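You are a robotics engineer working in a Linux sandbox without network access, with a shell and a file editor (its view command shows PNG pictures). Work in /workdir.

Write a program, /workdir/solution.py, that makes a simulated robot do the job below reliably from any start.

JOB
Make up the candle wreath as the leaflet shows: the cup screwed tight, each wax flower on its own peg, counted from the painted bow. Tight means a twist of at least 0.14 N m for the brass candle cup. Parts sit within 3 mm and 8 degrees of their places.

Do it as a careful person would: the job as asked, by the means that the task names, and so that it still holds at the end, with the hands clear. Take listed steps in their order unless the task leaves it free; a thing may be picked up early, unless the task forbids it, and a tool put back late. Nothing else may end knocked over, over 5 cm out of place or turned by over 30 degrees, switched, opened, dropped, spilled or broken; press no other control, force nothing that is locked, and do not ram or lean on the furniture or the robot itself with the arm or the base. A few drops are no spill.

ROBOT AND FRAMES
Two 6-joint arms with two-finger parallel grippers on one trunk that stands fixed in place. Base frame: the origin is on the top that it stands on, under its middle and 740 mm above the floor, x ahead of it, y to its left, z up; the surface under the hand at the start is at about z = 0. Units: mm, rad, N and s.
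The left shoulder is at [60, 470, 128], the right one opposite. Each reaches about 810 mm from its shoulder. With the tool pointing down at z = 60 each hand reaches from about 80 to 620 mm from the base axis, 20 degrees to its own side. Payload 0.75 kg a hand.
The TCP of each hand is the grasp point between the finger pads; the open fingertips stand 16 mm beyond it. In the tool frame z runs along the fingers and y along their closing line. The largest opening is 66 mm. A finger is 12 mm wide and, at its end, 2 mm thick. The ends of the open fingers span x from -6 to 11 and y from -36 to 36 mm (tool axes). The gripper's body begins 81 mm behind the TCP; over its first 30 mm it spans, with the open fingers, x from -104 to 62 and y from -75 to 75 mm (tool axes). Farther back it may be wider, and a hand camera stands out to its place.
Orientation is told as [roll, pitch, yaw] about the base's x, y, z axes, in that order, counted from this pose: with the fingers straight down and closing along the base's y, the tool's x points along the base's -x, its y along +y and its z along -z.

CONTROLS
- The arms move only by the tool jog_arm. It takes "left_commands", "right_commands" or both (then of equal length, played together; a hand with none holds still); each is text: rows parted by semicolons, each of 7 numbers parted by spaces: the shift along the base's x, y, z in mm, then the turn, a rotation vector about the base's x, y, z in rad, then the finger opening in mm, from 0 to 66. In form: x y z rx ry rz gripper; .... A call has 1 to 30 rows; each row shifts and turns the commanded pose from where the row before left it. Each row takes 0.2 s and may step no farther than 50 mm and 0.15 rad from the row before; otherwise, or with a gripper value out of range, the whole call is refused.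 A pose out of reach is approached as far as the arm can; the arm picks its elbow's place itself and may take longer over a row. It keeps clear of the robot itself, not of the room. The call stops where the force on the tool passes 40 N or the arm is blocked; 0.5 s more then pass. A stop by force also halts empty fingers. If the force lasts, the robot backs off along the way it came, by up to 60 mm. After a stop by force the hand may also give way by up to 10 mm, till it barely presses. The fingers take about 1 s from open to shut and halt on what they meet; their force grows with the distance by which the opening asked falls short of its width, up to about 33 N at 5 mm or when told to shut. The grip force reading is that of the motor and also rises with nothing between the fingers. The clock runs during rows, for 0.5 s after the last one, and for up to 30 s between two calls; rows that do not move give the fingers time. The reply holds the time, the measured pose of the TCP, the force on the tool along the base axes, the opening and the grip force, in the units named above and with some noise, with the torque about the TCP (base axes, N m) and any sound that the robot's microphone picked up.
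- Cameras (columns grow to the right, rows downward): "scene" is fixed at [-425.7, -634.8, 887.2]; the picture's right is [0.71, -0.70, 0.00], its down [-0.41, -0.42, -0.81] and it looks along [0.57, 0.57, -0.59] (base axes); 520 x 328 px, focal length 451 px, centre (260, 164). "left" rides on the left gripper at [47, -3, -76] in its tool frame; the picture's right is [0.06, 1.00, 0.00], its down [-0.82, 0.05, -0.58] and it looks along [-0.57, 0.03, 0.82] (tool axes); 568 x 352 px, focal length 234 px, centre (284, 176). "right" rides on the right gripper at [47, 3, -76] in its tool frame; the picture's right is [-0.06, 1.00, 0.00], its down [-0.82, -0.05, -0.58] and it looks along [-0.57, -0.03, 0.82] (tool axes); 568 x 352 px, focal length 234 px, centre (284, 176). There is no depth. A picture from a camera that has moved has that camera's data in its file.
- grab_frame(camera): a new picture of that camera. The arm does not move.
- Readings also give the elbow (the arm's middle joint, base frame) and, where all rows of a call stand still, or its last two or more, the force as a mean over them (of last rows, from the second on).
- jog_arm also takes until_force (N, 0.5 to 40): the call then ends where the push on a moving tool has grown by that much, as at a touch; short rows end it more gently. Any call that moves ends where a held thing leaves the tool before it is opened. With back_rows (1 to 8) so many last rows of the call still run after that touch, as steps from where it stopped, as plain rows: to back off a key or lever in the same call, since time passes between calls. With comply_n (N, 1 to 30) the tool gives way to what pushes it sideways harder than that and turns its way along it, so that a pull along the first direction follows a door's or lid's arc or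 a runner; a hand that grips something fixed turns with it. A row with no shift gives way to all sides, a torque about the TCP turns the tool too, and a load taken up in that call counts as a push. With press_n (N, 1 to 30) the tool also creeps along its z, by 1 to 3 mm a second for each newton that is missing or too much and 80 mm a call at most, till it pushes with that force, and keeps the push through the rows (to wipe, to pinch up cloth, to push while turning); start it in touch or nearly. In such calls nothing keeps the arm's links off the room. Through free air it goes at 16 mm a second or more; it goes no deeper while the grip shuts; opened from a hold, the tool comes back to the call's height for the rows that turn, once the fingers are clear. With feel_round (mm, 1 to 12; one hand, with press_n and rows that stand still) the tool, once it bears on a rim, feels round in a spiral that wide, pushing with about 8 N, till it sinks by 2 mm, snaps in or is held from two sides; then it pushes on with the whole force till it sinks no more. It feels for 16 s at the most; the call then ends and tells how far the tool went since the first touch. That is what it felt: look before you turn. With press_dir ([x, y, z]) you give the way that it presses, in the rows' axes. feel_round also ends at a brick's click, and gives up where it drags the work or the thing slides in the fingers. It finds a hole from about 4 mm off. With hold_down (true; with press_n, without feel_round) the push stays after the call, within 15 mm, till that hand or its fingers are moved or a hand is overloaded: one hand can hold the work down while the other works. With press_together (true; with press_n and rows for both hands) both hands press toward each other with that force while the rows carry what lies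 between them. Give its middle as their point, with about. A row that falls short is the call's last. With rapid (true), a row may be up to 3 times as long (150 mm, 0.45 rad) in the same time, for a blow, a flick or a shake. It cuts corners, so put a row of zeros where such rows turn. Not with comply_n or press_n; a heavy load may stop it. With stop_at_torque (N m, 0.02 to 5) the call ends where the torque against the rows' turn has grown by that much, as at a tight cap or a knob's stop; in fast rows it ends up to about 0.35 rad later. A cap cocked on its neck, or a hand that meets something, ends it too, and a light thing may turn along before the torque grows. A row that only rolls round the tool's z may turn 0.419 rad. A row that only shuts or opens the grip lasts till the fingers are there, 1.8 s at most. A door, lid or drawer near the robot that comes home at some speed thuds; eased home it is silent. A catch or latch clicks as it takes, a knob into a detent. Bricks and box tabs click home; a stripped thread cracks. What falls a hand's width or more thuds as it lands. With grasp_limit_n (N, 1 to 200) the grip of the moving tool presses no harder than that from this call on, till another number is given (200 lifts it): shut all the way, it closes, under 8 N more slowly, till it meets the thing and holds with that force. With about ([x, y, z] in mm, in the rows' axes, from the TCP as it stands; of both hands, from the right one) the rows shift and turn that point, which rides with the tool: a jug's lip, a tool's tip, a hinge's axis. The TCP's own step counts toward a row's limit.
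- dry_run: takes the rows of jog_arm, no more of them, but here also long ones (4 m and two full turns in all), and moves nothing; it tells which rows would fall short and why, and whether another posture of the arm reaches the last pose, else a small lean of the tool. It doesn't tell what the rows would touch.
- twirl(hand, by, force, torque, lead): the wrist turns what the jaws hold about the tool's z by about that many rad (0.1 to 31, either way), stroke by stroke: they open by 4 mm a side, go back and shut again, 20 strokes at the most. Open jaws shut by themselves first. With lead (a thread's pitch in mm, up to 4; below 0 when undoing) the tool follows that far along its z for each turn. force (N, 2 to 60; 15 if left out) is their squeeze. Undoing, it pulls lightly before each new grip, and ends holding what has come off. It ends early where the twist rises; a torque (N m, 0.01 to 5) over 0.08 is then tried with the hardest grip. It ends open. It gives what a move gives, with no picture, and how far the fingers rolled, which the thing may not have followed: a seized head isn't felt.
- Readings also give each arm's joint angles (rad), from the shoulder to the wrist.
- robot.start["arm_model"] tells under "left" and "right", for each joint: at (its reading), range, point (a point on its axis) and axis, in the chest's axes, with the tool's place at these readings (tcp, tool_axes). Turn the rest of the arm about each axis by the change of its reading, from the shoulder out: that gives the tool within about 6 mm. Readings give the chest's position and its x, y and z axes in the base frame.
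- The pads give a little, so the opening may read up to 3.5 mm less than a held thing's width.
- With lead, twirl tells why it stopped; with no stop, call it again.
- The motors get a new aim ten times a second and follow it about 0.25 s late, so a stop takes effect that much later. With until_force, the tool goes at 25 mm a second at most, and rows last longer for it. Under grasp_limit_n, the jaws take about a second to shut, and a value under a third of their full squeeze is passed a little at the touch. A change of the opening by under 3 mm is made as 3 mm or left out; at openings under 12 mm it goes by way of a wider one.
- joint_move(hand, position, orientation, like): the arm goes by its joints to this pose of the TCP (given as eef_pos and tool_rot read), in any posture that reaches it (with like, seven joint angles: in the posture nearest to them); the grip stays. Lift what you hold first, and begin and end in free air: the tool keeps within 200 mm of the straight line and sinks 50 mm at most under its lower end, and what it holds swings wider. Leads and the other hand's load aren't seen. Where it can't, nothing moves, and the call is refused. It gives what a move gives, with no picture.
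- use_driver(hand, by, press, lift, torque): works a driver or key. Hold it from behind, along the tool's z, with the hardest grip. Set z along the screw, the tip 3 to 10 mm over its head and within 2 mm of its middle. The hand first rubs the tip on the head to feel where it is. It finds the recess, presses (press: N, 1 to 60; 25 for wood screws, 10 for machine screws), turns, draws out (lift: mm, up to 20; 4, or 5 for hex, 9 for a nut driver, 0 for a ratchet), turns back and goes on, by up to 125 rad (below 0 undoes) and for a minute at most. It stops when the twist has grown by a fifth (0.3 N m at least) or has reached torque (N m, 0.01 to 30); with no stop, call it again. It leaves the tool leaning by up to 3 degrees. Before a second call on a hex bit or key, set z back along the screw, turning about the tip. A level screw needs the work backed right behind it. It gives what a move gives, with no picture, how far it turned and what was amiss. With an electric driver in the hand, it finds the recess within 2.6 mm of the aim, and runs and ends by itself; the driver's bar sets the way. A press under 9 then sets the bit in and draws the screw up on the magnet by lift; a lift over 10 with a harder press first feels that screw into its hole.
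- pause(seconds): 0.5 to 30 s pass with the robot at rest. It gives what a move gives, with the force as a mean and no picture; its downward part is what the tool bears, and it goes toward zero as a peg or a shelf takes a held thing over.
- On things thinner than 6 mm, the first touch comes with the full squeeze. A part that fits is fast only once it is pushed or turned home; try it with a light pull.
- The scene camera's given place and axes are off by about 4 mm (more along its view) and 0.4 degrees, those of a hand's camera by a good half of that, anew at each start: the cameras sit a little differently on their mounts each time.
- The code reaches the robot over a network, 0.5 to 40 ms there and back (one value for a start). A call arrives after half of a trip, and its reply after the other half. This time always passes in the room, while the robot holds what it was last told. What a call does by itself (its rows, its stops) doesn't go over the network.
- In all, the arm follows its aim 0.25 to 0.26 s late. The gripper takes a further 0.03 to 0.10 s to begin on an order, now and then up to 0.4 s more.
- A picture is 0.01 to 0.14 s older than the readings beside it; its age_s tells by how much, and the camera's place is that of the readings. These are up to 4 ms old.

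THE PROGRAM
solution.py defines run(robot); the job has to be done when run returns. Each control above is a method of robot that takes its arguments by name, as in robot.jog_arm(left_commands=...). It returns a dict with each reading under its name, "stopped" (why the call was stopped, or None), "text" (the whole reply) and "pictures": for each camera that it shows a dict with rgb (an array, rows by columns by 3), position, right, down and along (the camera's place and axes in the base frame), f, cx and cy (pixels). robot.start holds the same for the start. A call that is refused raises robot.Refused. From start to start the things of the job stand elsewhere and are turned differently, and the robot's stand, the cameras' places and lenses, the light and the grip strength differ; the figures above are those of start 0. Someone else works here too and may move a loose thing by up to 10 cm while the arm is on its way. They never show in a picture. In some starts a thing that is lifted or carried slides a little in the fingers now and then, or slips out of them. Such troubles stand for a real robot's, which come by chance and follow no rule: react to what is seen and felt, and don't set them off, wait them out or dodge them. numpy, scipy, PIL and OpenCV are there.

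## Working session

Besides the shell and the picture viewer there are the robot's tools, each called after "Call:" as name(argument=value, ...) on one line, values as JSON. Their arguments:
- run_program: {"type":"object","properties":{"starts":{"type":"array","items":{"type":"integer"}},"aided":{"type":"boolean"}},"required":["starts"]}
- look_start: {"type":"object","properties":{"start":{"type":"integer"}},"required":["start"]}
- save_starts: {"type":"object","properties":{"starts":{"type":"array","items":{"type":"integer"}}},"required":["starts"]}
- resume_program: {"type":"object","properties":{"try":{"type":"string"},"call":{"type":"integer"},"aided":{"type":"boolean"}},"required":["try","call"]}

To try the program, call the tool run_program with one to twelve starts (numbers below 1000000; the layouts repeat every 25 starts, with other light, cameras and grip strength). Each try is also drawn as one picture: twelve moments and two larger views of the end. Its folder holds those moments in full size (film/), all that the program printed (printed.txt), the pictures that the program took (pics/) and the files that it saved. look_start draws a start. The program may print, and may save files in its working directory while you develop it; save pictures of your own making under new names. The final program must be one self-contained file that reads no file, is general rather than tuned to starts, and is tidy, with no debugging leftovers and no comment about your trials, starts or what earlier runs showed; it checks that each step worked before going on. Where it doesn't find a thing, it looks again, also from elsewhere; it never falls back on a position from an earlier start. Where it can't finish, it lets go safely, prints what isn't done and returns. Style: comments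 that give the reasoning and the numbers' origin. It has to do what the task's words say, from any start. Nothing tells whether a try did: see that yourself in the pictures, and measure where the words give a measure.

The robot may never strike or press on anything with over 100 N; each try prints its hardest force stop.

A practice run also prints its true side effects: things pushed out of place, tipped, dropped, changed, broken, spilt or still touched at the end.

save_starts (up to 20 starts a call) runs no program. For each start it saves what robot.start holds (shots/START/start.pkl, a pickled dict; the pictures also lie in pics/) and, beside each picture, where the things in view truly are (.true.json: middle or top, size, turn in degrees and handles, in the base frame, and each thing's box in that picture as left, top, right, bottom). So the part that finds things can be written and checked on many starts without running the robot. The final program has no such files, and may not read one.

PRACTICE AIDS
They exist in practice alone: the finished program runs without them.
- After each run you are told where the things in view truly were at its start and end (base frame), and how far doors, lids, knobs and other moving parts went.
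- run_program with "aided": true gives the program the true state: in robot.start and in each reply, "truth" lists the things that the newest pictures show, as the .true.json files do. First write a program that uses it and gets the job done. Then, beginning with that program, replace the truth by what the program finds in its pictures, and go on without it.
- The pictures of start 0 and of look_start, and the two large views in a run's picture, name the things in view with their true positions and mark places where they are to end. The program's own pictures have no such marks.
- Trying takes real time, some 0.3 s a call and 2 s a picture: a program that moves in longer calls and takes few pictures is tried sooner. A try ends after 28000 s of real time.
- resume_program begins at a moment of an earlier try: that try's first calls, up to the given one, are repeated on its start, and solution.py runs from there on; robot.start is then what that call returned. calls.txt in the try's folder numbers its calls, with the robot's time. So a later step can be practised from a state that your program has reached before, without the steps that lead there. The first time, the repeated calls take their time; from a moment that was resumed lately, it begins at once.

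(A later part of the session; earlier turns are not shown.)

```bash
cd /workdir; cp solution.py old/final_c.py; cp -r src old/src_054; wc -l src/*.py; cat src/h_work.py
```

```text
  151 src/a_geom.py
  148 src/b_things.py
  137 src/c_view.py
  335 src/d_find.py
  316 src/e_arm.py
   93 src/f_plan.py
  284 src/g_job.py
  413 src/h_work.py
 1877 total


# ------------------------------------------------------------------ the job

class Job(Lookout):
    THREAD = 8 * np.pi  # the cup goes home in four turns of 1 mm
    TWIST = 0.22  # the 0.14 N m that are asked, and twice the 0.04 N m by which the torque's reading scatters
    PUSH = 6  # N on the cup, so that the board's friction on the table keeps it from turning along

    def __init__(self, robot):
        super().__init__(robot)
        self.users = list(itertools.product(self.arms, LEANS))  # the ways to hold a part: (arm, lean)
        self.tight = False
        self.wound = 0.0  # how far the cup has been turned on its thread
        self.idling = []  # the wrist's torque while the cup ran freely
        self.setbacks = dict.fromkeys(SEATS, 0)
        self.failed = []  # the (seat, user) with which a part couldn't be taken up
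        self.scene = None  # where a part was last reached for, or lost

    # ---- taking up

    def straddle(self, arm, kind, foot, yaw, lean, rise):
        """Brings the open fingers down on either side of a part."""
        grasp = tool_pose(foot + UP * kind.grip, yaw, lean)
        arm.move_over(grasp, rise)
        if arm.lower(grasp, 1.2) > 6:  # the table may be met that much early; a part's top is higher
            raise Setback(f"the fingers met something on their way down to the {kind.name}")

    def shut(self, arm, kind):
        arm.grip(0)
        if not arm.holds(kind):
            arm.grip(kind.opening)
            raise Setback(f"the fingers didn't close on the {kind.name}")

    def approach(self, arm, part, lean):
        """Brings the open fingers round a loose part. Returns the last view from above, its foot and the yaw."""
        room, kind = self.room, part.kind
        arm.opening = kind.opening
        # The first look is from a height that is safe whatever has been moved, the second from close by.
        for rise, row in ((room.cruise + 16 - kind.grip, 85), (LOOK_RISE + 4 * (kind is CANDLE), 65)):
            before = part.foot
            cost, yaw = stance(room, arm, before, kind, lean, part)
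            if cost > HOPELESS:
                raise Setback(f"there is no room round the {kind.name}")
            grasp = tool_pose(before + UP * kind.grip, yaw, lean)
            self.travel(arm, arm.lookout(grasp, before + UP * kind.face, rise, row))
            above = self.look(arm)
            self.notice(above)
            foot, agreement = measure_part(above, kind, part.foot)
            if agreement < 0.5:
                room.refute(part)
            if agreement < 0.5 or flat(part.foot - before) > 15:  # farther off, the stance may no longer fit
                raise Setback(f"the {kind.name} isn't where it was")
        self.straddle(arm, kind, foot, yaw, lean, rise)
        return above, foot, yaw

    def pick(self, arm, part, lean, seat):
        """Takes a part and measures where it sits in the fingers. The arm's height may be a few mm out,
        so that is measured first; then one slanting sight tells where the fingers have pushed the part."""
        kind = part.kind
        above, foot, yaw = self.approach(arm, part, lean)
        seen, agreement = measure_in_depth(above, self.look(arm), kind, foot)
        if agreement < 0.45:
            raise Setback(f"the {kind.name} isn't between the fingers")
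        height = foot[2] + 0.6 * (seen[2] - foot[2])  # the sights are little surer than the arm
        arm.lower(tool_pose(np.r_[seen[:2], height + kind.grip], yaw, lean), 3.0)
        self.shut(arm, kind)
        held = self.look(arm)
        arm.load = Load(seat, lean, held, np.r_[measure_part(held, kind, seen)[0][:2], height])
        self.room.forget(part)
        self.room.handled.add(kind)

    def turn_over(self, part, seat, pose):
        """Takes up a part that lies in this pose, leaning one way, to put it aside leaning the other way.
        That turns it by up to 84 degrees, so one that is upside down takes two goes."""
        kind = part.kind
        middle = carry(pose, UP * kind.height / 2)
        plans = [(cost + 8 * self.failed.count((seat, (arm, lean))), arm, lean, grasp, after) for arm in self.arms
                 for cost, lean, grasp, after in turning_grasps(self.room, arm, part, middle, pose[:3, 2])]
        cost, arm, lean, grasp, after = min(plans, key=lambda plan: plan[0], default=[np.inf] * 5)
        if cost > 2 * HOPELESS:  # the tilt that is left costs up to as much again
            raise Setback(f"there is no room round the fallen {kind.name}")
        self.failed.append((seat, (arm, lean)))
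        arm.opening = OPEN
        self.travel(arm, shifted(grasp, UP * 50))
        self.straddle(arm, kind, grasp[:3, 3] - UP * kind.grip, *yaw_and_lean(grasp), 50)
        self.shut(arm, kind)
        arm.load = TippedLoad(seat, after, carry(inverse(arm.pose) @ pose, kind.outline))
        self.room.forget(part)
        self.failed.pop()

    def set_up(self, part, seat):
        """Finds out how a part lies that may have fallen, and turns it unless it is upright."""
        self.scene = part.foot
        pose, overlap = find_attitude(self.look_round(part.foot + UP * 15), part.kind, part.foot)
        if overlap < 0.55:  # a true fit has 0.7 to 0.95
            self.room.refute(part)
        if part not in self.room.loose:
            raise Setback(f"the {part.kind.name} isn't where it was")
        part.upright = pose[2, 2] > 0.9
        if not part.upright:
            print(f"{seat.name}: the {part.kind.name} has fallen over")
            self.setbacks[seat] += 1
            self.turn_over(part, seat, pose)

    def placing_costs(self, seat):
        """For each user the cost of setting the part down, and the cost from which on it is better
        handed over by way of the table: a second grasp is worth avoiding, but not at any price."""
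        foot = self.room.foot(seat)
        costs = {(arm, lean): stance(self.room, arm, foot, seat.kind, lean, seat)[0] for arm, lean in self.users}
        return costs, min(costs.values()) + 3

    def fetch(self, seat):
        """Takes up a part for this seat, in the way that best suits both its place and the seat.
        One that has fallen on the board is taken first, and may itself be what blocks the seat."""
        room, kind = self.room, seat.kind
        if not any(part.kind is kind for part in room.loose):
            self.search()
        parts = sorted((part for part in room.loose if part.kind is kind), key=lambda part: -part.credit)
        if not parts:
            room.refuted.clear()  # one of those may have been it after all
            raise Setback(f"no {kind.name} is in sight")
        doubted, parts = ([part for part in parts if part.upright == upright] for upright in (False, True))
        if doubted and room.astray(kind):
            return self.set_up(doubted[0], seat)
        placing, relay = self.placing_costs(seat)
        plans = [(stance(room, arm, part.foot, kind, lean, part)[0] + 2 * self.failed.count((seat, (arm, lean)))
                  + (min(placing[arm, lean], 3) - 8 if part.foot[2] else min(placing[arm, lean], relay)),
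                  part, arm, lean) for part in parts[:room.wanted(kind)] for arm, lean in self.users]
        cost, part, arm, lean = min(plans, key=lambda plan: plan[0])
        self.scene = part.foot
        if cost > HOPELESS:
            raise Setback(f"no hand can take the {kind.name} to its seat")
        self.failed.append((seat, (arm, lean)))  # it stays on that list if a setback cuts this short
        self.pick(arm, part, lean, seat)
        self.failed.pop()

    # ---- setting down

    def bring(self, arm, foot, thing, rise):
        """Takes the load over a place so that the camera sees that past it, near the picture's top.
        Returns the view and the yaw."""
        load = arm.load
        cost, yaw = stance(self.room, arm, foot, load.kind, load.planned, thing)
        if cost > HOPELESS:
            raise Setback(f"there is no room to set the {load.kind.name} down")
        target, row = foot, 35
        if thing in (RING_SEAT, CANDLE_SEAT):  # the whole of the cup's mouth has to show
            target, row = self.room.board[:3, 3] + UP * CUP.height, 50
        self.travel(arm, arm.lookout(load.tool_pose(foot, yaw), target, rise, row))
        return self.look(arm), yaw

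    def check_load(self, arm, view):
        """One picture can't tell which way a load has slid, so it is then put aside and taken up anew.
        The garland behind it can fake a slide, so that is believed three times at most."""
        load, free = arm.load, view.free
        foot, view.free = carry(view.tool, load.foot), view.past_fingers
        seen, agreement = measure_part(view, load.kind, foot)
        view.free = free
        if (flat(seen - foot) > 3.5 or agreement < 0.35) and self.setbacks[load.seat] < 3:
            load.tries = 0
            raise Setback(f"the {load.kind.name} has slid in the fingers")

    def sight_seat(self, arm, seat, rise):
        """Measures the seat past the load, from the posture in which that will go down.
        Returns its place, the hand's yaw, and the way from there to where the garland suggests it."""
        room = self.room
        for _ in range(3):
            before = room.foot(seat)
            view, yaw = self.bring(arm, before, seat, rise)
            self.check_load(arm, view)
            place, agreement, _ = find_board(view, room, place_of(room.board), (24, 24, 0))  # half a peg's pitch
            board = level_pose(*place, BOARD_TOP)
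            foot = find_seat(view, board, seat) if agreement > 0.4 else None
            if foot is None:
                break
            room.board = shifted(room.board, foot - before)
            if flat(foot - before) < 6:  # farther off, it is measured again from right over it
                return foot, yaw, carry(board, seat.place) - foot
        raise Setback("the board isn't where it was")

    def set_down(self, arm, foot, yaw, rise, entry):
        """Lowers the load onto a place until it bears. Returns how high its foot is over the place."""
        goal, point = arm.load.tool_pose(foot, yaw), arm.load.foot
        arm.move_over(goal, rise)
        arm.lower(goal, entry + 1, point)  # from there on a correction would drag the work
        arm.bear(3)
        if 2.5 < -arm.miss(goal, point)[2] < entry + 2:  # a part that is a little aside sticks on the chamfer
            arm.bear(8)
        if not arm.holds(arm.load.kind):
            raise Setback(f"the {arm.load.kind.name} has slipped out")
        return -arm.miss(goal, point)[2]

    def seek_cup(self, arm, foot, yaw, lead, height):
        """While the candle is through the ring (23.5 mm up) but on the cup's rim (11.5 mm up), it hops round,
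        first along `lead`, and low enough to take the ring along. Dragged over the rim, it would tip in the
        fingers and jam in the ring. Returns its height."""
        for radius in (3.2, 5.5):  # the chamfers catch it from about 2.5 mm
            for offset in sorted(circle(radius, 0, 7), key=lambda offset: -offset @ lead):
                if CANDLE_SEAT.slack < height < 19:
                    height = self.set_down(arm, foot + offset, yaw, 18, 12.5)
        return height

    def place(self, arm, seat):
        """Where the part bears on a rim instead of going in, it is lifted and tried again, then 2 mm to each side."""
        rise = 45 if seat is CUP_SEAT else LOOK_RISE + 4  # no flowers stand in the cup's way yet
        for offset in [np.zeros(3)] * 2 + ([] if seat is CANDLE_SEAT else list(circle(2.0, 0, 3))):
            foot, yaw, lead = self.sight_seat(arm, seat, rise)
            height = self.set_down(arm, foot + offset, yaw, rise, seat.entry)
            if seat is CANDLE_SEAT:
                height = self.seek_cup(arm, foot, yaw, lead, height)
            if height < -8:  # deeper than the arm's error can explain
                raise Setback("the board isn't where it was")
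            if height < seat.slack:
                break
        else:
            arm.load.tries = 0
            raise Setback(f"the {seat.kind.name} didn't go down onto its seat")
        self.room.fitted.append(seat)
        if seat is CUP_SEAT:
            arm.load, self.wound = None, 0.0
            self.screw(arm, holding=True)
        else:
            arm.let_go(seat.kind.release)

    def put_aside(self, arm, taker):
        """Stands the load on a bare place, where `taker` (arm, lean) can take it up."""
        kind = arm.load.kind
        part = Part(kind, free_spot(self.room, kind, [(arm, arm.load.planned), taker]), upright=arm.load.tries > 0)
        view, yaw = self.bring(arm, part.foot, part, self.room.cruise)
        self.notice(view)
        if (self.room.clearance(part.foot[None], self.room.posts()) < kind.radius + 20
                or self.set_down(arm, part.foot, yaw, 50, 0) > 12):  # more than the errors of arm and grasp
            self.room.barred.append(part.foot)
            raise Setback("the bare place has been taken")
        arm.let_go(kind.release)
        self.room.loose.append(part)

    def deliver(self, arm):
        """Takes the load to its seat, or else to where it can be taken there from."""
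        load = arm.load
        placing, relay = self.placing_costs(load.seat)
        self.scene = None
        if load.tries and placing[arm, load.planned] <= relay:
            load.tries -= 1
            self.place(arm, load.seat)
            self.inspect()
        else:
            self.put_aside(arm, min(placing, key=placing.get))

    # ---- screwing

    def regrip(self, arm, roll):
        """Lets go of the cup, winds the wrist back to `roll` over it, and takes it again where it now stands."""
        foot = self.room.board[:3, 3] + UP * CUP_SEAT.place[2] * max(0.0, 1 - self.wound / self.THREAD)
        yaw = arm.heading(foot) - roll
        grasp = tool_pose(foot + UP * CUP.grip, yaw)
        arm.grip(OPEN)
        if flat(arm.pose[:3, 3] - foot) < 15:
            arm.move(shifted(arm.pose, UP * 30))  # the fingertips then clear the cup's rim by 12 mm
        else:
            self.travel(arm, shifted(grasp, UP * 30))
        arm.move_over(grasp, 30)
        seen, strength = measure_part(self.look(arm), CUP, foot)
        if strength < 0.9:
            raise Setback("the cup isn't where it was")
        self.room.board = shifted(self.room.board, seen - foot)
        self.straddle(arm, CUP, seen, yaw, 0, 30)
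        self.shut(arm, CUP)

    def stroke(self, arm):
        """Turns the cup on as far as the wrist goes. True if it meets resistance before that."""
        while (left := STROKE - arm.joints[5]) > 0.1:
            step = 0.145 if self.wound < self.THREAD - np.pi else 0.06  # the stop comes late, so slowly at the end
            before = arm.joints[5]
            try:
                arm.jog([arm.roll(step)] * min(18, round(left / step)),
                        press_n=self.PUSH, press_dir=[0, 0, -1], stop_at_torque=0.08)  # twice the reading's scatter
                self.idling.append(arm.twist)
            except Setback:
                return True
            finally:
                self.wound += arm.joints[5] - before
        return False

    def tighten(self, arm):
        """Turns on in small steps until the twist beyond the joint's friction, as the mean
        of three readings in a row, is enough. True if it got there."""
        twists, friction = [], np.median(self.idling or [0.1])
        arm.press(self.PUSH, 6, hold_down=True)
        for _ in range(20):
            arm.press(self.PUSH, 4, arm.roll(0.025), hold_down=True)  # about 0.015 N m more each time
            twists.append(arm.twist - friction)
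            if len(twists) > 2 and np.mean(twists[-3:]) > self.TWIST:
                return arm.pose[2, 3] > BOARD_TOP + 18  # fingertips that rub on the board would add to the twist
        return False

    def screw(self, arm, holding):
        """Five strokes cover the thread. A cup that gets tight a turn early is cocked, not home."""
        for _ in range(8):
            if not holding:
                self.regrip(arm, -STROKE)
            resisted, holding = self.stroke(arm), False
            if resisted:
                self.regrip(arm, -1.0)  # a fresh grip, for the fingers creep down the cup while it turns
                self.tight = self.tighten(arm) and self.wound > self.THREAD - 2 * np.pi
                if self.tight:
                    arm.grip(OPEN)
                    return
        raise Setback("the cup doesn't get tight")

    # ---- checking and going on

    def sits(self, view, seat):
        """False if the view shows that this part isn't on its seat. From this far, 6.5 mm can be told."""
        room, foot = self.room, self.room.foot(seat)
        held_fast = self.tight if seat is CUP_SEAT else seat is RING_SEAT and CANDLE_SEAT in room.fitted
        if held_fast or view.share(seat.kind.outline + foot) < 0.8:
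            return True
        seen, agreement = measure_part(view, seat.kind, foot)
        least = 1.15 if seat is RING_SEAT else 0.45  # the bare cup's rims pass for a faint ring
        return agreement > least and flat(seen - foot) < 6.5

    def inspect(self):
        """Checks the fitted parts. One that views from two sides miss on its seat counts as loose again."""
        room = self.room
        doubted = room.fitted
        for swing in (0.0, 1.5):
            view = self.review(swing)
            self.notice(view)
            doubted = [seat for seat in doubted if not self.sits(view, seat)]
            if not doubted:
                return
        room.fitted = [seat for seat in room.fitted if seat not in doubted]
        if RING_SEAT in doubted:  # it may still lie on the cup, where `notice` doesn't look
            foot, strength = fit_rims(view, RING, room.foot(RING_SEAT), 20.0)
            if strength > 1.15:
                room.loose.append(Part(RING, foot))
        self.notice(view)
        raise Setback("not on its seat: " + ", ".join(seat.name for seat in doubted))

    def recover(self):
        """After a setback: lets go of what isn't a load, and looks at what has become of things."""
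        for arm in self.arms:
            if arm.load and not arm.holds(arm.load.kind):
                arm.load, self.scene = None, arm.pose[:3, 3] * [1, 1, 0]
            if arm.opening == 0 and not arm.load:
                arm.let_go(arm.width + 12)
        self.inspect()
        if not any(arm.load for arm in self.arms):
            self.search(near=self.scene)
        self.scene = None

    def done(self, seat):
        return seat in self.room.fitted and (self.tight or seat is not CUP_SEAT)

    def next_seat(self):
        """The leaflet's order. Of the flowers, one that has fallen on the board is first,
        and else those far from the arms, while there is most room."""
        fallen = [part.kind for part in self.room.loose if part.foot[2] > 0]
        for stage in ([CUP_SEAT], PEG_SEATS, [RING_SEAT], [CANDLE_SEAT]):
            left = [seat for seat in stage if not self.done(seat)]
            if left:
                return max(left, key=lambda seat: (3 * (seat.kind in fallen) - self.setbacks[seat], min(
                    flat(self.room.foot(seat) - arm.link.shoulder) for arm in self.arms)))
        return None

    def work(self):
        self.prepare()
        troubled = False
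        for _ in range(120):  # twelve parts take 24 steps, or twice that by way of the table
            holder = next((arm for arm in self.arms if arm.load), None)
            seat = holder.load.seat if holder else self.next_seat()
            if seat is None or self.setbacks[seat] > 11:  # by then each swing has been tried three times
                return
            self.room.swing = (0.0, 0.0, 1.2, -1.2)[self.setbacks[seat] % 4]
            try:
                if troubled:
                    self.recover()
                elif holder:
                    self.deliver(holder)
                elif seat in self.room.fitted:  # the cup, not yet tight
                    placing, _ = self.placing_costs(seat)
                    self.screw(min(placing, key=placing.get)[0], holding=False)
                else:
                    self.fetch(seat)
                troubled = False
            except (Setback, self.robot.Refused) as setback:
                print(f"{seat.name}: {setback}")
                self.setbacks[seat] += 1
                troubled = True

    def finish(self):
        """Stands down whatever is still held, takes the hands away and tells what isn't done."""
        for arm in self.arms:
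            for _ in range(3):
                with suppress(Setback, self.robot.Refused):
                    if arm.load and arm.holds(arm.load.kind):
                        self.put_aside(arm, (arm, arm.load.planned))
                    if arm.opening == 0:
                        arm.let_go(arm.width + 12)
                    self.park(arm)
        undone = [seat.name for seat in SEATS if not self.done(seat)]
        print("Not done: " + "; ".join(undone) if undone else "The wreath is made up.")


def run(robot):
    job = Job(robot)
    try:
        job.work()
    except Exception as trouble:  # whatever it is, the hands still have to let go and clear the work
        print(f"Can't go on: {trouble}")
    job.finish()
```

```bash
cd /workdir; ls runs | tail -14; cat runs/054_start781/printed.txt | head -60; ls runs/054_start781
```

```text
048_start705
049_start421
054_start702
054_start708
054_start735
054_start737
054_start738
054_start746
054_start748
054_start750
054_start762
054_start777
054_start781
054_start788
candle in the cup: the candle has slid in the fingers
candle in the cup: the bare place has been taken
candle in the cup: the bare place has been taken
candle in the cup: the bare place has been taken
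candle in the cup: the bare place has been taken
candle in the cup: the bare place has been taken
candle in the cup: the bare place has been taken
candle in the cup: the bare place has been taken
candle in the cup: stopped in row 19 (right hand): the held thing left the tool; the commanded pose is now the measured one
candle in the cup: not on its seat: rose on peg 6, drip ring on the cup
rose on peg 6: not on its seat: succulent on peg 5
succulent on peg 5: the succulent isn't where it was
succulent on peg 5: the succulent isn't where it was
rose on peg 6: the fingers met something on their way down to the rose
succulent on peg 5: no succulent is in sight
succulent on peg 5: the board isn't where it was
rose on peg 6: the rose has fallen over
rose on peg 6: the board isn't where it was
rose on peg 6: the board isn't where it was
rose on peg 6: the board isn't where it was
succulent on peg 5: the board isn't where it was
succulent on peg 5: the board isn't where it was
succulent on peg 5: the board isn't where it was
succulent on peg 5: the board isn't where it was
succulent on peg 5: the board isn't where it was
rose on peg 6: the board isn't where it was
rose on peg 6: the board isn't where it was
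rose on peg 6: there is no room to set the rose down
succulent on peg 5: the board isn't where it was
rose on peg 6: the board isn't where it was
rose on peg 6: the board isn't where it was
rose on peg 6: the board isn't where it was
Not done: succulent on peg 5; rose on peg 6; drip ring on the cup; candle in the cup
calls.txt
film
film.png
pics
printed.txt
solution.py
```

```bash
cd /workdir; cat src/e_arm.py src/f_plan.py
```

```text
# ------------------------------------------------------------------ the arms

def finger_points(opening, side):
    """One finger in the tool's frame: a pyramid that widens from its tip, as the hand's camera shows it."""
    return np.array([(2 + across * (5 + 0.32 * up), side * (opening / 2 + outer * (3 + 0.42 * up)), 16 - up)
                     for up in (0, 5, 10, 15, 20, 26, 32, 40, 50, 62, 75) for across in (-1, 0, 1) for outer in (0, 1)])


# The gripper's body with its camera, in the stated sizes, and the wrist behind it.
BODY = np.array([(x, side * y, z) for z in (-81, -130) for side in (-1, 1)
                 for x, y in ((-104, 0), (-104, 35), (-75, 55), (-45, 75), (0, 75), (45, 75), (62, 25), (62, 0))]
                + list(circle(45, -220, 8)))
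OPEN = 66.0
STILL = np.zeros(6)  # a row that doesn't move


def hand_points(opening):
    return np.r_[finger_points(opening, 1), finger_points(opening, -1), BODY]


class Setback(Exception):
    """A step didn't work. The job then makes the hand safe, looks again and tries anew."""


class Load:
    """A part in the fingers, and the seat that it is meant for. It is measured while it still stands:
    that gives its foot in the tool's frame, and the tool's lean at which it is upright."""

    def __init__(self, seat, planned, view, foot):
        self.seat, self.kind, self.planned = seat, seat.kind, planned  # the lean that was planned
        self.lean = yaw_and_lean(view.tool)[1]
        axes = tool_pose([0, 0, 0], 0, self.lean)[:3, :3].T  # on lifting, it lines up with the pads
        self.foot = carry(inverse(view.tool), foot + UP * self.kind.face) - axes[:, 2] * self.kind.face
        self.outline = carry(frame(axes, self.foot), self.kind.outline)
        self.tries = 3  # at its seat, before it is put aside and taken up anew

    def tool_pose(self, foot, yaw):
        pose = tool_pose(foot, yaw, self.lean)
        return shifted(pose, -pose[:3, :3] @ self.foot)


class TippedLoad(Load):
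    """A fallen part in the fingers, with its outline in the tool's frame.
    It is only put aside, at the lean that turns it toward upright."""

    def __init__(self, seat, lean, outline):
        self.seat, self.kind, self.planned, self.lean = seat, seat.kind, lean, lean
        self.outline, self.tries = outline, 0
        middle, up = outline.mean(0), tool_pose([0, 0, 0], 0, lean)[2, :3]
        self.foot = middle + up * ((outline - middle) @ up).min()


class Arm:
    """Moves one arm to true poses, allowing for its joints' zeros and friction."""

    # How far each joint trails its command while it turns, in rad (half its dead band at a reversal).
    TRAIL = np.array([0.003, 0.009, 0.006, 0.0012, 0.0028, 0.0025])
    REACH = 600.0  # from shoulder to wrist; the straight arm has 606

    def __init__(self, robot, hand, calibration):
        self.robot, self.hand, self.calibration = robot, hand, calibration
        self.side = 1 if hand == "left" else -1
        self.slots = slice(0, 12) if hand == "left" else slice(12, 24)  # in the calibration's state
        self.link = Linkage(robot.start, hand)
        self.trail = np.zeros(6)
        self.spare = 0.05  # rad that paths keep from the end of the wrist's pitch
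        self.opening = OPEN  # as asked for
        self.load = None
        self.parked = False
        self.take(robot.start)
        self.aim = self.reading[:3, :3]  # the commanded orientation
        self.mount = inverse(self.reading) @ camera_pose(robot.start["pictures"][hand])

    def take(self, reply):
        self.reply = reply
        rotation = Rotation.from_euler("xyz", reply[self.hand + "_tool_rot"]).as_matrix() @ TOOL_DOWN
        self.reading = frame(rotation, reply[self.hand + "_eef_pos"])
        self.joints = self.link.joints(self.reading)
        self.width = reply[self.hand + "_width"]

    @property
    def zeros(self):
        return self.calibration.state[self.slots][:6]

    @property
    def pose(self):
        """Where the tool truly is."""
        return self.link.pose(self.joints + self.zeros)

    @property
    def shape(self):
        hand = hand_points(max(self.width, self.opening))
        return np.r_[hand, self.load.outline] if self.load else hand

    @property
    def twist(self):
        """The last joint's torque, its own friction included."""
        return -float(self.reading[:3, 2] @ self.reply[self.hand + "_wrist_torque"])

    def holds(self, kind):
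        """The pads give up to 3.5 mm, and a flower's petals make it a little uneven."""
        return self.opening == 0 and abs(self.width + 1.5 - 2 * kind.radius) < 5

    # ---- its camera

    def lens(self, state):
        """The camera's pose in the tool's frame under a state of the calibration."""
        return nudged(self.mount, state[self.slots][6:])

    def camera(self, joints, state):
        return self.link.pose(joints + state[self.slots][:6]) @ self.lens(state)

    def view(self, picture):
        """A picture from this hand's camera as it stands."""
        view = View(picture, self.camera(self.joints, self.calibration.state))
        view.joints, view.tool = self.joints, self.pose
        return self.masked(view, self.width, 2)

    def blank(self):
        """A view in the tool's frame, to foresee what a pose will show."""
        view = View(self.robot.start["pictures"][self.hand], self.mount)
        view.tool = np.eye(4)
        return self.masked(view, self.width if self.load else OPEN, 8)

    def masked(self, view, width, margin):
        for side in (-1, 1):
            view.hide(carry(view.tool, finger_points(width, side)), margin)
        view.past_fingers = view.free.copy()
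        if self.load:
            view.hide(carry(view.tool, self.load.outline), margin + 5)
        return view

    def sight(self, row):
        """The ray through this row of the picture's middle, in the camera's frame."""
        picture = self.robot.start["pictures"][self.hand]
        return np.array([0, (row - picture["cy"]) / picture["f"], 1])

    def lookout(self, pose, target, rise, row):
        """The pose `rise` mm higher, shifted so that the target shows in this row of the picture."""
        camera = shifted(pose, UP * rise) @ self.lens(self.calibration.state)
        ray = camera[:3, :3] @ self.sight(row)
        return shifted(pose, UP * rise + target - camera[:3, 3] - ray * (target[2] - camera[2, 3]) / ray[2])

    # ---- its paths
    # They are straight in (heading, radius, height, yaw less heading, lean) about the shoulder.
    # So they swing round the pedestal and keep the wrist's roll within its range.

    def heading(self, point):
        return np.arctan2(point[1] - self.link.shoulder[1], point[0] - self.link.shoulder[0])

    def polar(self, pose):
        yaw, lean = yaw_and_lean(pose)
        heading = self.heading(pose[:3, 3])
        return np.array([heading, flat(pose[:3, 3] - self.link.shoulder), pose[2, 3], wrap(yaw - heading), lean])

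    def within_reach(self, pose, reach=REACH):
        out = about(2, self.heading(pose[:3, 3]))[:, 0]
        for _ in range(4):
            pose = shifted(pose, -out * max(0.0, self.link.stretch(pose) - reach))
        return pose

    def pose_at(self, polar):
        heading, radius, z, yaw, lean = polar
        place = self.link.shoulder * [1, 1, 0] + about(2, heading)[:, 0] * radius + UP * z
        for share in (1, 0.8, 0.6, 0.4, 0.2, 0):  # less lean where the wrist's pitch would end
            pose = self.within_reach(tool_pose(place, heading + yaw, lean * share))
            straight = max(0.0, self.link.stretch(pose) - 580) / 200  # there the command's lead adds 0.1 rad
            if self.link.joints(pose)[4] - self.zeros[4] < self.link.limits[4] - self.spare - straight:
                break
        return pose

    def path(self, corners, step=38.0):
        """Poses that are at most `step` mm and 0.13 rad apart, which is well within what a row may do."""
        poses = []
        for start, end in zip(corners, corners[1:]):
            heading, radius, z, yaw, lean = end - start
            length = np.linalg.norm([heading * max(start[1], end[1]), radius, z])
            count = int(np.ceil(max(length / step, np.hypot(abs(yaw) + abs(heading), lean) / 0.13) - 0.01))
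            poses += [self.pose_at(start + (end - start) * (k + 1) / count) for k in range(count)]
        return poses

    def strain(self, pose):
        """0 for an easy posture; 1 near the straight arm, the straight wrist or the end of a joint's range."""
        q = self.link.joints(pose)
        return max(0.0, (self.link.stretch(pose) - 555) / 43, (0.6 - q[4]) / 0.3, (q[4] - 1.9) / 0.22,
                   (abs(q[5]) - 2.5) / 0.35, (q[2] - 1.0) / 0.25, (-0.6 - q[1]) / 0.4)

    def elbow(self, pose):
        """The elbow's corner, which stands out behind the upper arm."""
        q = self.link.joints(pose)
        return self.link.shoulder + about(2, q[0]) @ about(1, q[1] - 0.2) @ UP * 300

    def points(self, pose, shape):
        """The hand's shape at this pose, and the side of the elbow that is toward the wall."""
        return np.r_[carry(pose, shape), [self.elbow(pose) + [0, 50, 0]]]

    def limbs(self, pose):
        """Points round the upper arm, the forearm and the hand at this pose. The links are up to 70 mm thick."""
        corners = np.array(list(itertools.product((-35, 35), repeat=3)))
        wrist = pose[:3, 3] - self.link.hand * pose[:3, 2]
        links = [np.r_[self.elbow(pose) + corners, end + corners] for end in (self.link.shoulder, wrist)]
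        return links + [carry(pose, self.shape)]

    # ---- moving

    def anchor(self):
        """Rows only ever add to a command that isn't told. A joint move sets it to a known pose."""
        self.aim, self.trail = self.reading[:3, :3], np.zeros(6)
        self.take(self.robot.joint_move(
            hand=self.hand, position=self.reading[:3, 3].tolist(), like=list(self.reply[self.hand + "_joint angles"]),
            orientation=Rotation.from_matrix(self.aim @ TOOL_DOWN).as_euler("xyz").tolist()))

    def jog(self, rows, **options):
        """Plays rows of shifts and turns, split to the limits of a row and a call. A stop is a setback."""
        counts = [int(max(np.linalg.norm(row[:3]) / 49.5, np.linalg.norm(row[3:]) / 0.148)) + 1 for row in rows]
        rows = [row / count for row, count in zip(rows, counts) for _ in range(count)]
        for first in range(0, len(rows), 30):
            text = "; ".join(" ".join(f"{v:.5f}" for v in (*row, self.opening)) for row in rows[first:first + 30])
            self.take(self.robot.jog_arm(**{self.hand + "_commands": text}, **options))
            for row in rows[first:first + 30]:
                self.aim = turn(row[3:]) @ self.aim
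            if self.reply["stopped"]:
                self.halt(self.reply["stopped"])

    def halt(self, reason):
        """A call that ends early leaves the command where the arm is."""
        self.trail, self.aim = np.zeros(6), self.reading[:3, :3]
        raise Setback(reason)

    def drive(self, path):
        """Goes through joint readings. Rows add to the command, which leads each joint by its trail,
        and is tipped against the arm's sag; that tilt turns with the waist, not with the tool."""
        joints, trail, aim, rows = self.joints, self.trail, self.aim, []
        command = self.link.pose(joints + trail)
        sag = about(2, -joints[0]) @ aim @ command[:3, :3].T @ about(2, joints[0])
        for goal in path:
            turning = np.abs(goal - joints) > 0.0005
            trail = np.where(turning, np.sign(goal - joints) * self.TRAIL, trail)
            joints = np.where(turning, goal, joints)
            before, command = frame(aim, command[:3, 3]), self.link.pose(joints + trail)
            aim = about(2, joints[0]) @ sag @ about(2, -joints[0]) @ command[:3, :3]
            rows.append(gap(before, frame(aim, command[:3, 3])))
        self.jog(rows)
        self.trail = np.clip(joints + trail - self.joints, -self.TRAIL, self.TRAIL)

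    def follow(self, poses):
        """Goes through true poses and comes to rest. A row that is out of reach ends a call without a stop;
        that shows by a miss beyond what sag and friction explain, and the next path then keeps more to spare."""
        self.drive([self.link.joints(pose) - self.zeros for pose in poses + poses[-1:]] or [self.joints])
        miss = gap(self.pose, poses[-1]) if poses else STILL
        if np.linalg.norm(miss[:3]) > 30 or np.linalg.norm(miss[3:]) > 0.2:
            self.spare = 0.3
            self.halt(f"the {self.hand} hand didn't get where it was sent")
        self.spare = 0.05

    def move(self, goal):
        self.follow(self.path([self.polar(self.pose), self.polar(goal)], step=20.0))

    def move_over(self, goal, height):
        """Comes to rest that high over the goal, and turned like it to within 1.5 degrees if it can."""
        for _ in range(3):
            self.move(shifted(goal, UP * height))
            if np.linalg.norm(gap(self.pose, goal)[3:]) < 0.026:
                break

    def miss(self, goal, point):
        """The way that a point of the tool still has to go."""
        return carry(goal, point) - carry(self.pose, point)

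    def sidestep(self, shift, point):
        """A row that shifts a point of the tool sideways. The heavy joints stick and jump, so a small
        shift is left to the wrist's light ones (to the waist, where the wrist is nearly straight)."""
        q = self.joints + self.zeros
        used = np.eye(6)[[3 if abs(np.sin(q[4])) > 0.5 else 0, 4]]
        lever = np.array([self.miss(self.link.pose(q + joint * 1e-4), point)[:2] / 1e-4 for joint in used])
        turns = shift[:2] @ np.linalg.pinv(lever) @ used
        if flat(shift) > 4 or np.abs(turns).max() > 0.06:  # 4 mm on a level lever take 0.05 rad at most
            return np.r_[shift[:2], np.zeros(4)]
        return gap(self.link.pose(self.joints), self.link.pose(self.joints + turns))

    def roll(self, angle):
        """A row that turns the last joint alone, clockwise as the tool sees it."""
        return np.r_[0, 0, 0, self.aim[:, 2] * angle]

    def press(self, force, rows, step=STILL, **options):
        """Creeps down until it pushes with that force, and makes a step meanwhile. Returns how far it sank."""
        height, joints = self.pose[2, 3], self.joints
        self.jog([step] + [STILL] * (rows - 1), press_n=force, press_dir=[0, 0, -1], **options)
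        turns = self.joints - joints
        self.trail = np.where(np.abs(turns) > 0.002, np.sign(turns) * self.TRAIL, self.trail)
        return height - self.pose[2, 3]

    def lower(self, goal, until, point=(0, 0, 0)):
        """Steers a point of the tool down to `until` mm over its goal, or till it bears with 3 N. Returns its
        height. Joints that keep turning one way trail evenly, so corrections on the way down hold to half a mm."""
        idle = 0  # rows without headway; the joints' friction alone accounts for a few
        while idle < 8 and (miss := self.miss(goal, point))[2] < -until:
            rows = int(np.clip((-miss[2] - until) / 2.5, 1, 4))  # it sinks by about 2 mm in each
            idle = idle + rows if self.press(3, rows, self.sidestep(0.8 * miss, point)) < 0.4 else 0
        return -self.miss(goal, point)[2]

    def bear(self, force):
        """Presses down until it sinks no more."""
        for _ in range(6):
            if self.press(force, 6) < 0.6:
                break

    def grip(self, opening):
        self.opening = min(OPEN, opening)
        self.jog([STILL])

    def let_go(self, opening):
        self.load = None
        self.grip(opening)


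# ------------------------------------------------------------------ planning

LEANS = (0.0, 0.15, -0.15, 0.3, -0.3, 0.45, -0.45)  # a leaning hand reaches farther, and past the leaflet
TURNING_LEANS = np.linspace(-0.6, 0.87, 21)  # at both ends the gripper's body stays 20 mm over the table
LOOK_RISE = 58.0  # from this far above a place the fingertips and load clear a rose even if the arm sags
STROKE = 2.6  # the wrist rolls from this far back to this far forward
HOPELESS = 20.0  # the cost of a stance that leaves no room at all
# The ways across, in order of preference: (rise, least and greatest distance from the shoulder).
DETOURS = ((0, 0, 900), (0, 300, 900), (0, 0, 480), (50, 300, 420), (100, 330, 360), (160, 360, 360))


def route(room, arm, goal):
    """Poses that take the hand's shape to the goal: up, across and down, drawn in or raised if need be."""
    start, end = arm.polar(arm.pose), arm.polar(goal)
    posts, shape = room.posts(), arm.shape
    floor = max(room.cruise - (shape @ pose[2, :3]).min() for pose in (arm.pose, goal))
    most, best = -np.inf, None
    for rise, inner, outer in DETOURS:
        corners = []
        for corner, order in ((start, 1), (end, -1)):
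            raised = np.r_[corner[:2], max(corner[2], floor), corner[3:]]
            drawn = np.r_[corner[0], np.clip(corner[1], inner, outer), raised[2] + rise, corner[3:]]
            corners += [raised, drawn][::order]
        room_left = min([min(room.clearance(arm.points(pose, shape), posts), (1.3 - arm.strain(pose)) * 100)
                         for pose in arm.path(corners)], default=np.inf)
        if room_left > most + 3:
            most, best = room_left, corners
        if room_left > 10:
            break
    # A load is carried gently, at 70 mm a second: one that slips out at speed tumbles as it lands.
    return arm.path([start, *best, end], 14.0 if arm.load else 38.0)


def cramp(room, arm, poses, shape, posts):
    """The cost of having less than 8 mm of room round the hand."""
    return max(0.0, 8 - min(room.clearance(arm.points(pose, shape), posts) for pose in poses)) ** 2 / 4


def stance(room, arm, foot, kind, lean, thing):
    """The yaw at which this arm best takes up or sets down a part at `foot`, which is that of `thing`,
    a loose part or a seat. Returns its cost and the yaw. Turning and leaning cost little, a strained
    posture up to 4, and less than 8 mm of room round the hand rapidly more."""
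    shape, posts = hand_points(kind.opening if isinstance(thing, Part) else kind.release), room.posts(thing)
    posts = posts[np.hypot(*(posts[:, :2] - foot[:2]).T) - posts[:, 2] < 260]  # the hand can't meet the others
    yaws = sorted(np.linspace(-2.7, 2.7, 55), key=lambda yaw: abs(yaw - room.swing))
    if thing is CUP_SEAT:  # upright, and wound back for the first stroke
        yaws = [STROKE] if lean == 0 else []
    if thing is CANDLE_SEAT and lean > 0:  # the candle's foot would hide the ring from the camera
        yaws = []
    best = (np.inf, 0.0)
    for yaw in yaws:
        cost = 0.2 * abs(yaw - room.swing) + 8 * lean**2
        if cost >= best[0]:
            break
        pose = tool_pose(foot + UP * kind.grip, arm.heading(foot) + yaw, lean)
        looks = [arm.lookout(pose, foot, rise, row) for rise, row in ((LOOK_RISE, 35), (90, 85))]  # on the way there
        strain = max(arm.strain(pose), arm.strain(looks[0]) - 0.3)
        cost += 4 * strain**2
        if strain < 1 and cost < best[0]:
            best = min(best, (cost + cramp(room, arm, [pose] + looks, shape, posts), arm.heading(foot) + yaw))
    return best


def turning_grasps(room, arm, part, middle, axis):
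    """The ways to take a fallen part across its axis, so that a change of lean turns it toward upright.
    Each is (cost, lean, pose, lean for setting it down). Where the hand has no room to lean, the part is
    hardly turned, but gets to a bare place for the next go."""
    shape, posts = hand_points(OPEN), room.posts(part)
    for yaw, lean in itertools.product(np.linspace(-2.7, 2.7, 55), TURNING_LEANS[::4]):
        pose = tool_pose(middle, arm.heading(middle) + yaw, lean)
        pose = shifted(pose, -9 * pose[:3, 2])  # the middle lies 7 mm from the fingertips
        pose = shifted(pose, UP * max(0.0, part.foot[2] + 3 - carry(pose, shape)[:, 2].min()))
        ahead, across, up = axis @ about(2, arm.heading(middle) + yaw)
        if abs(across) < 0.2 and arm.strain(pose) < 1:  # the pads square up what is left of that
            tilts = np.abs(wrap(np.arctan2(ahead, up) + lean - TURNING_LEANS))
            if part.kind is CANDLE:  # more than 0.3 rad from standing or lying, it would topple and roll away
                tilts[np.abs(np.sin(2 * tilts)) > 0.56] = np.pi
            cost = 8 * tilts.min() + 5 * abs(across) + 0.2 * abs(yaw - room.swing) + 4 * arm.strain(pose) ** 2
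            yield cost + cramp(room, arm, [pose], shape, posts), lean, pose, TURNING_LEANS[tilts.argmin()]


def free_spot(room, kind, users):
    """The bare place on the table that suits these (arm, lean) best, 35 mm or more from anything."""
    posts = room.posts()
    spots = [np.array([x, y, 0.0]) for x in range(100, 520, 25) for y in range(-350, 375, 25)]
    # Asked 60 mm under the table's top, the clearance is the distance as seen from above.
    spots = [spot for spot in spots if room.clearance(spot[None] - UP * 60, posts) > kind.radius + 35
             and all(flat(spot - place) > 70 for place in room.barred)]
    spots.sort(key=lambda spot: sum((flat(spot - arm.link.shoulder) - 400) ** 2 for arm, _ in users))  # mid-reach
    return min(spots[:24:2], key=lambda spot: sum(
        stance(room, arm, spot, kind, lean, Part(kind, spot))[0] for arm, lean in users))
```

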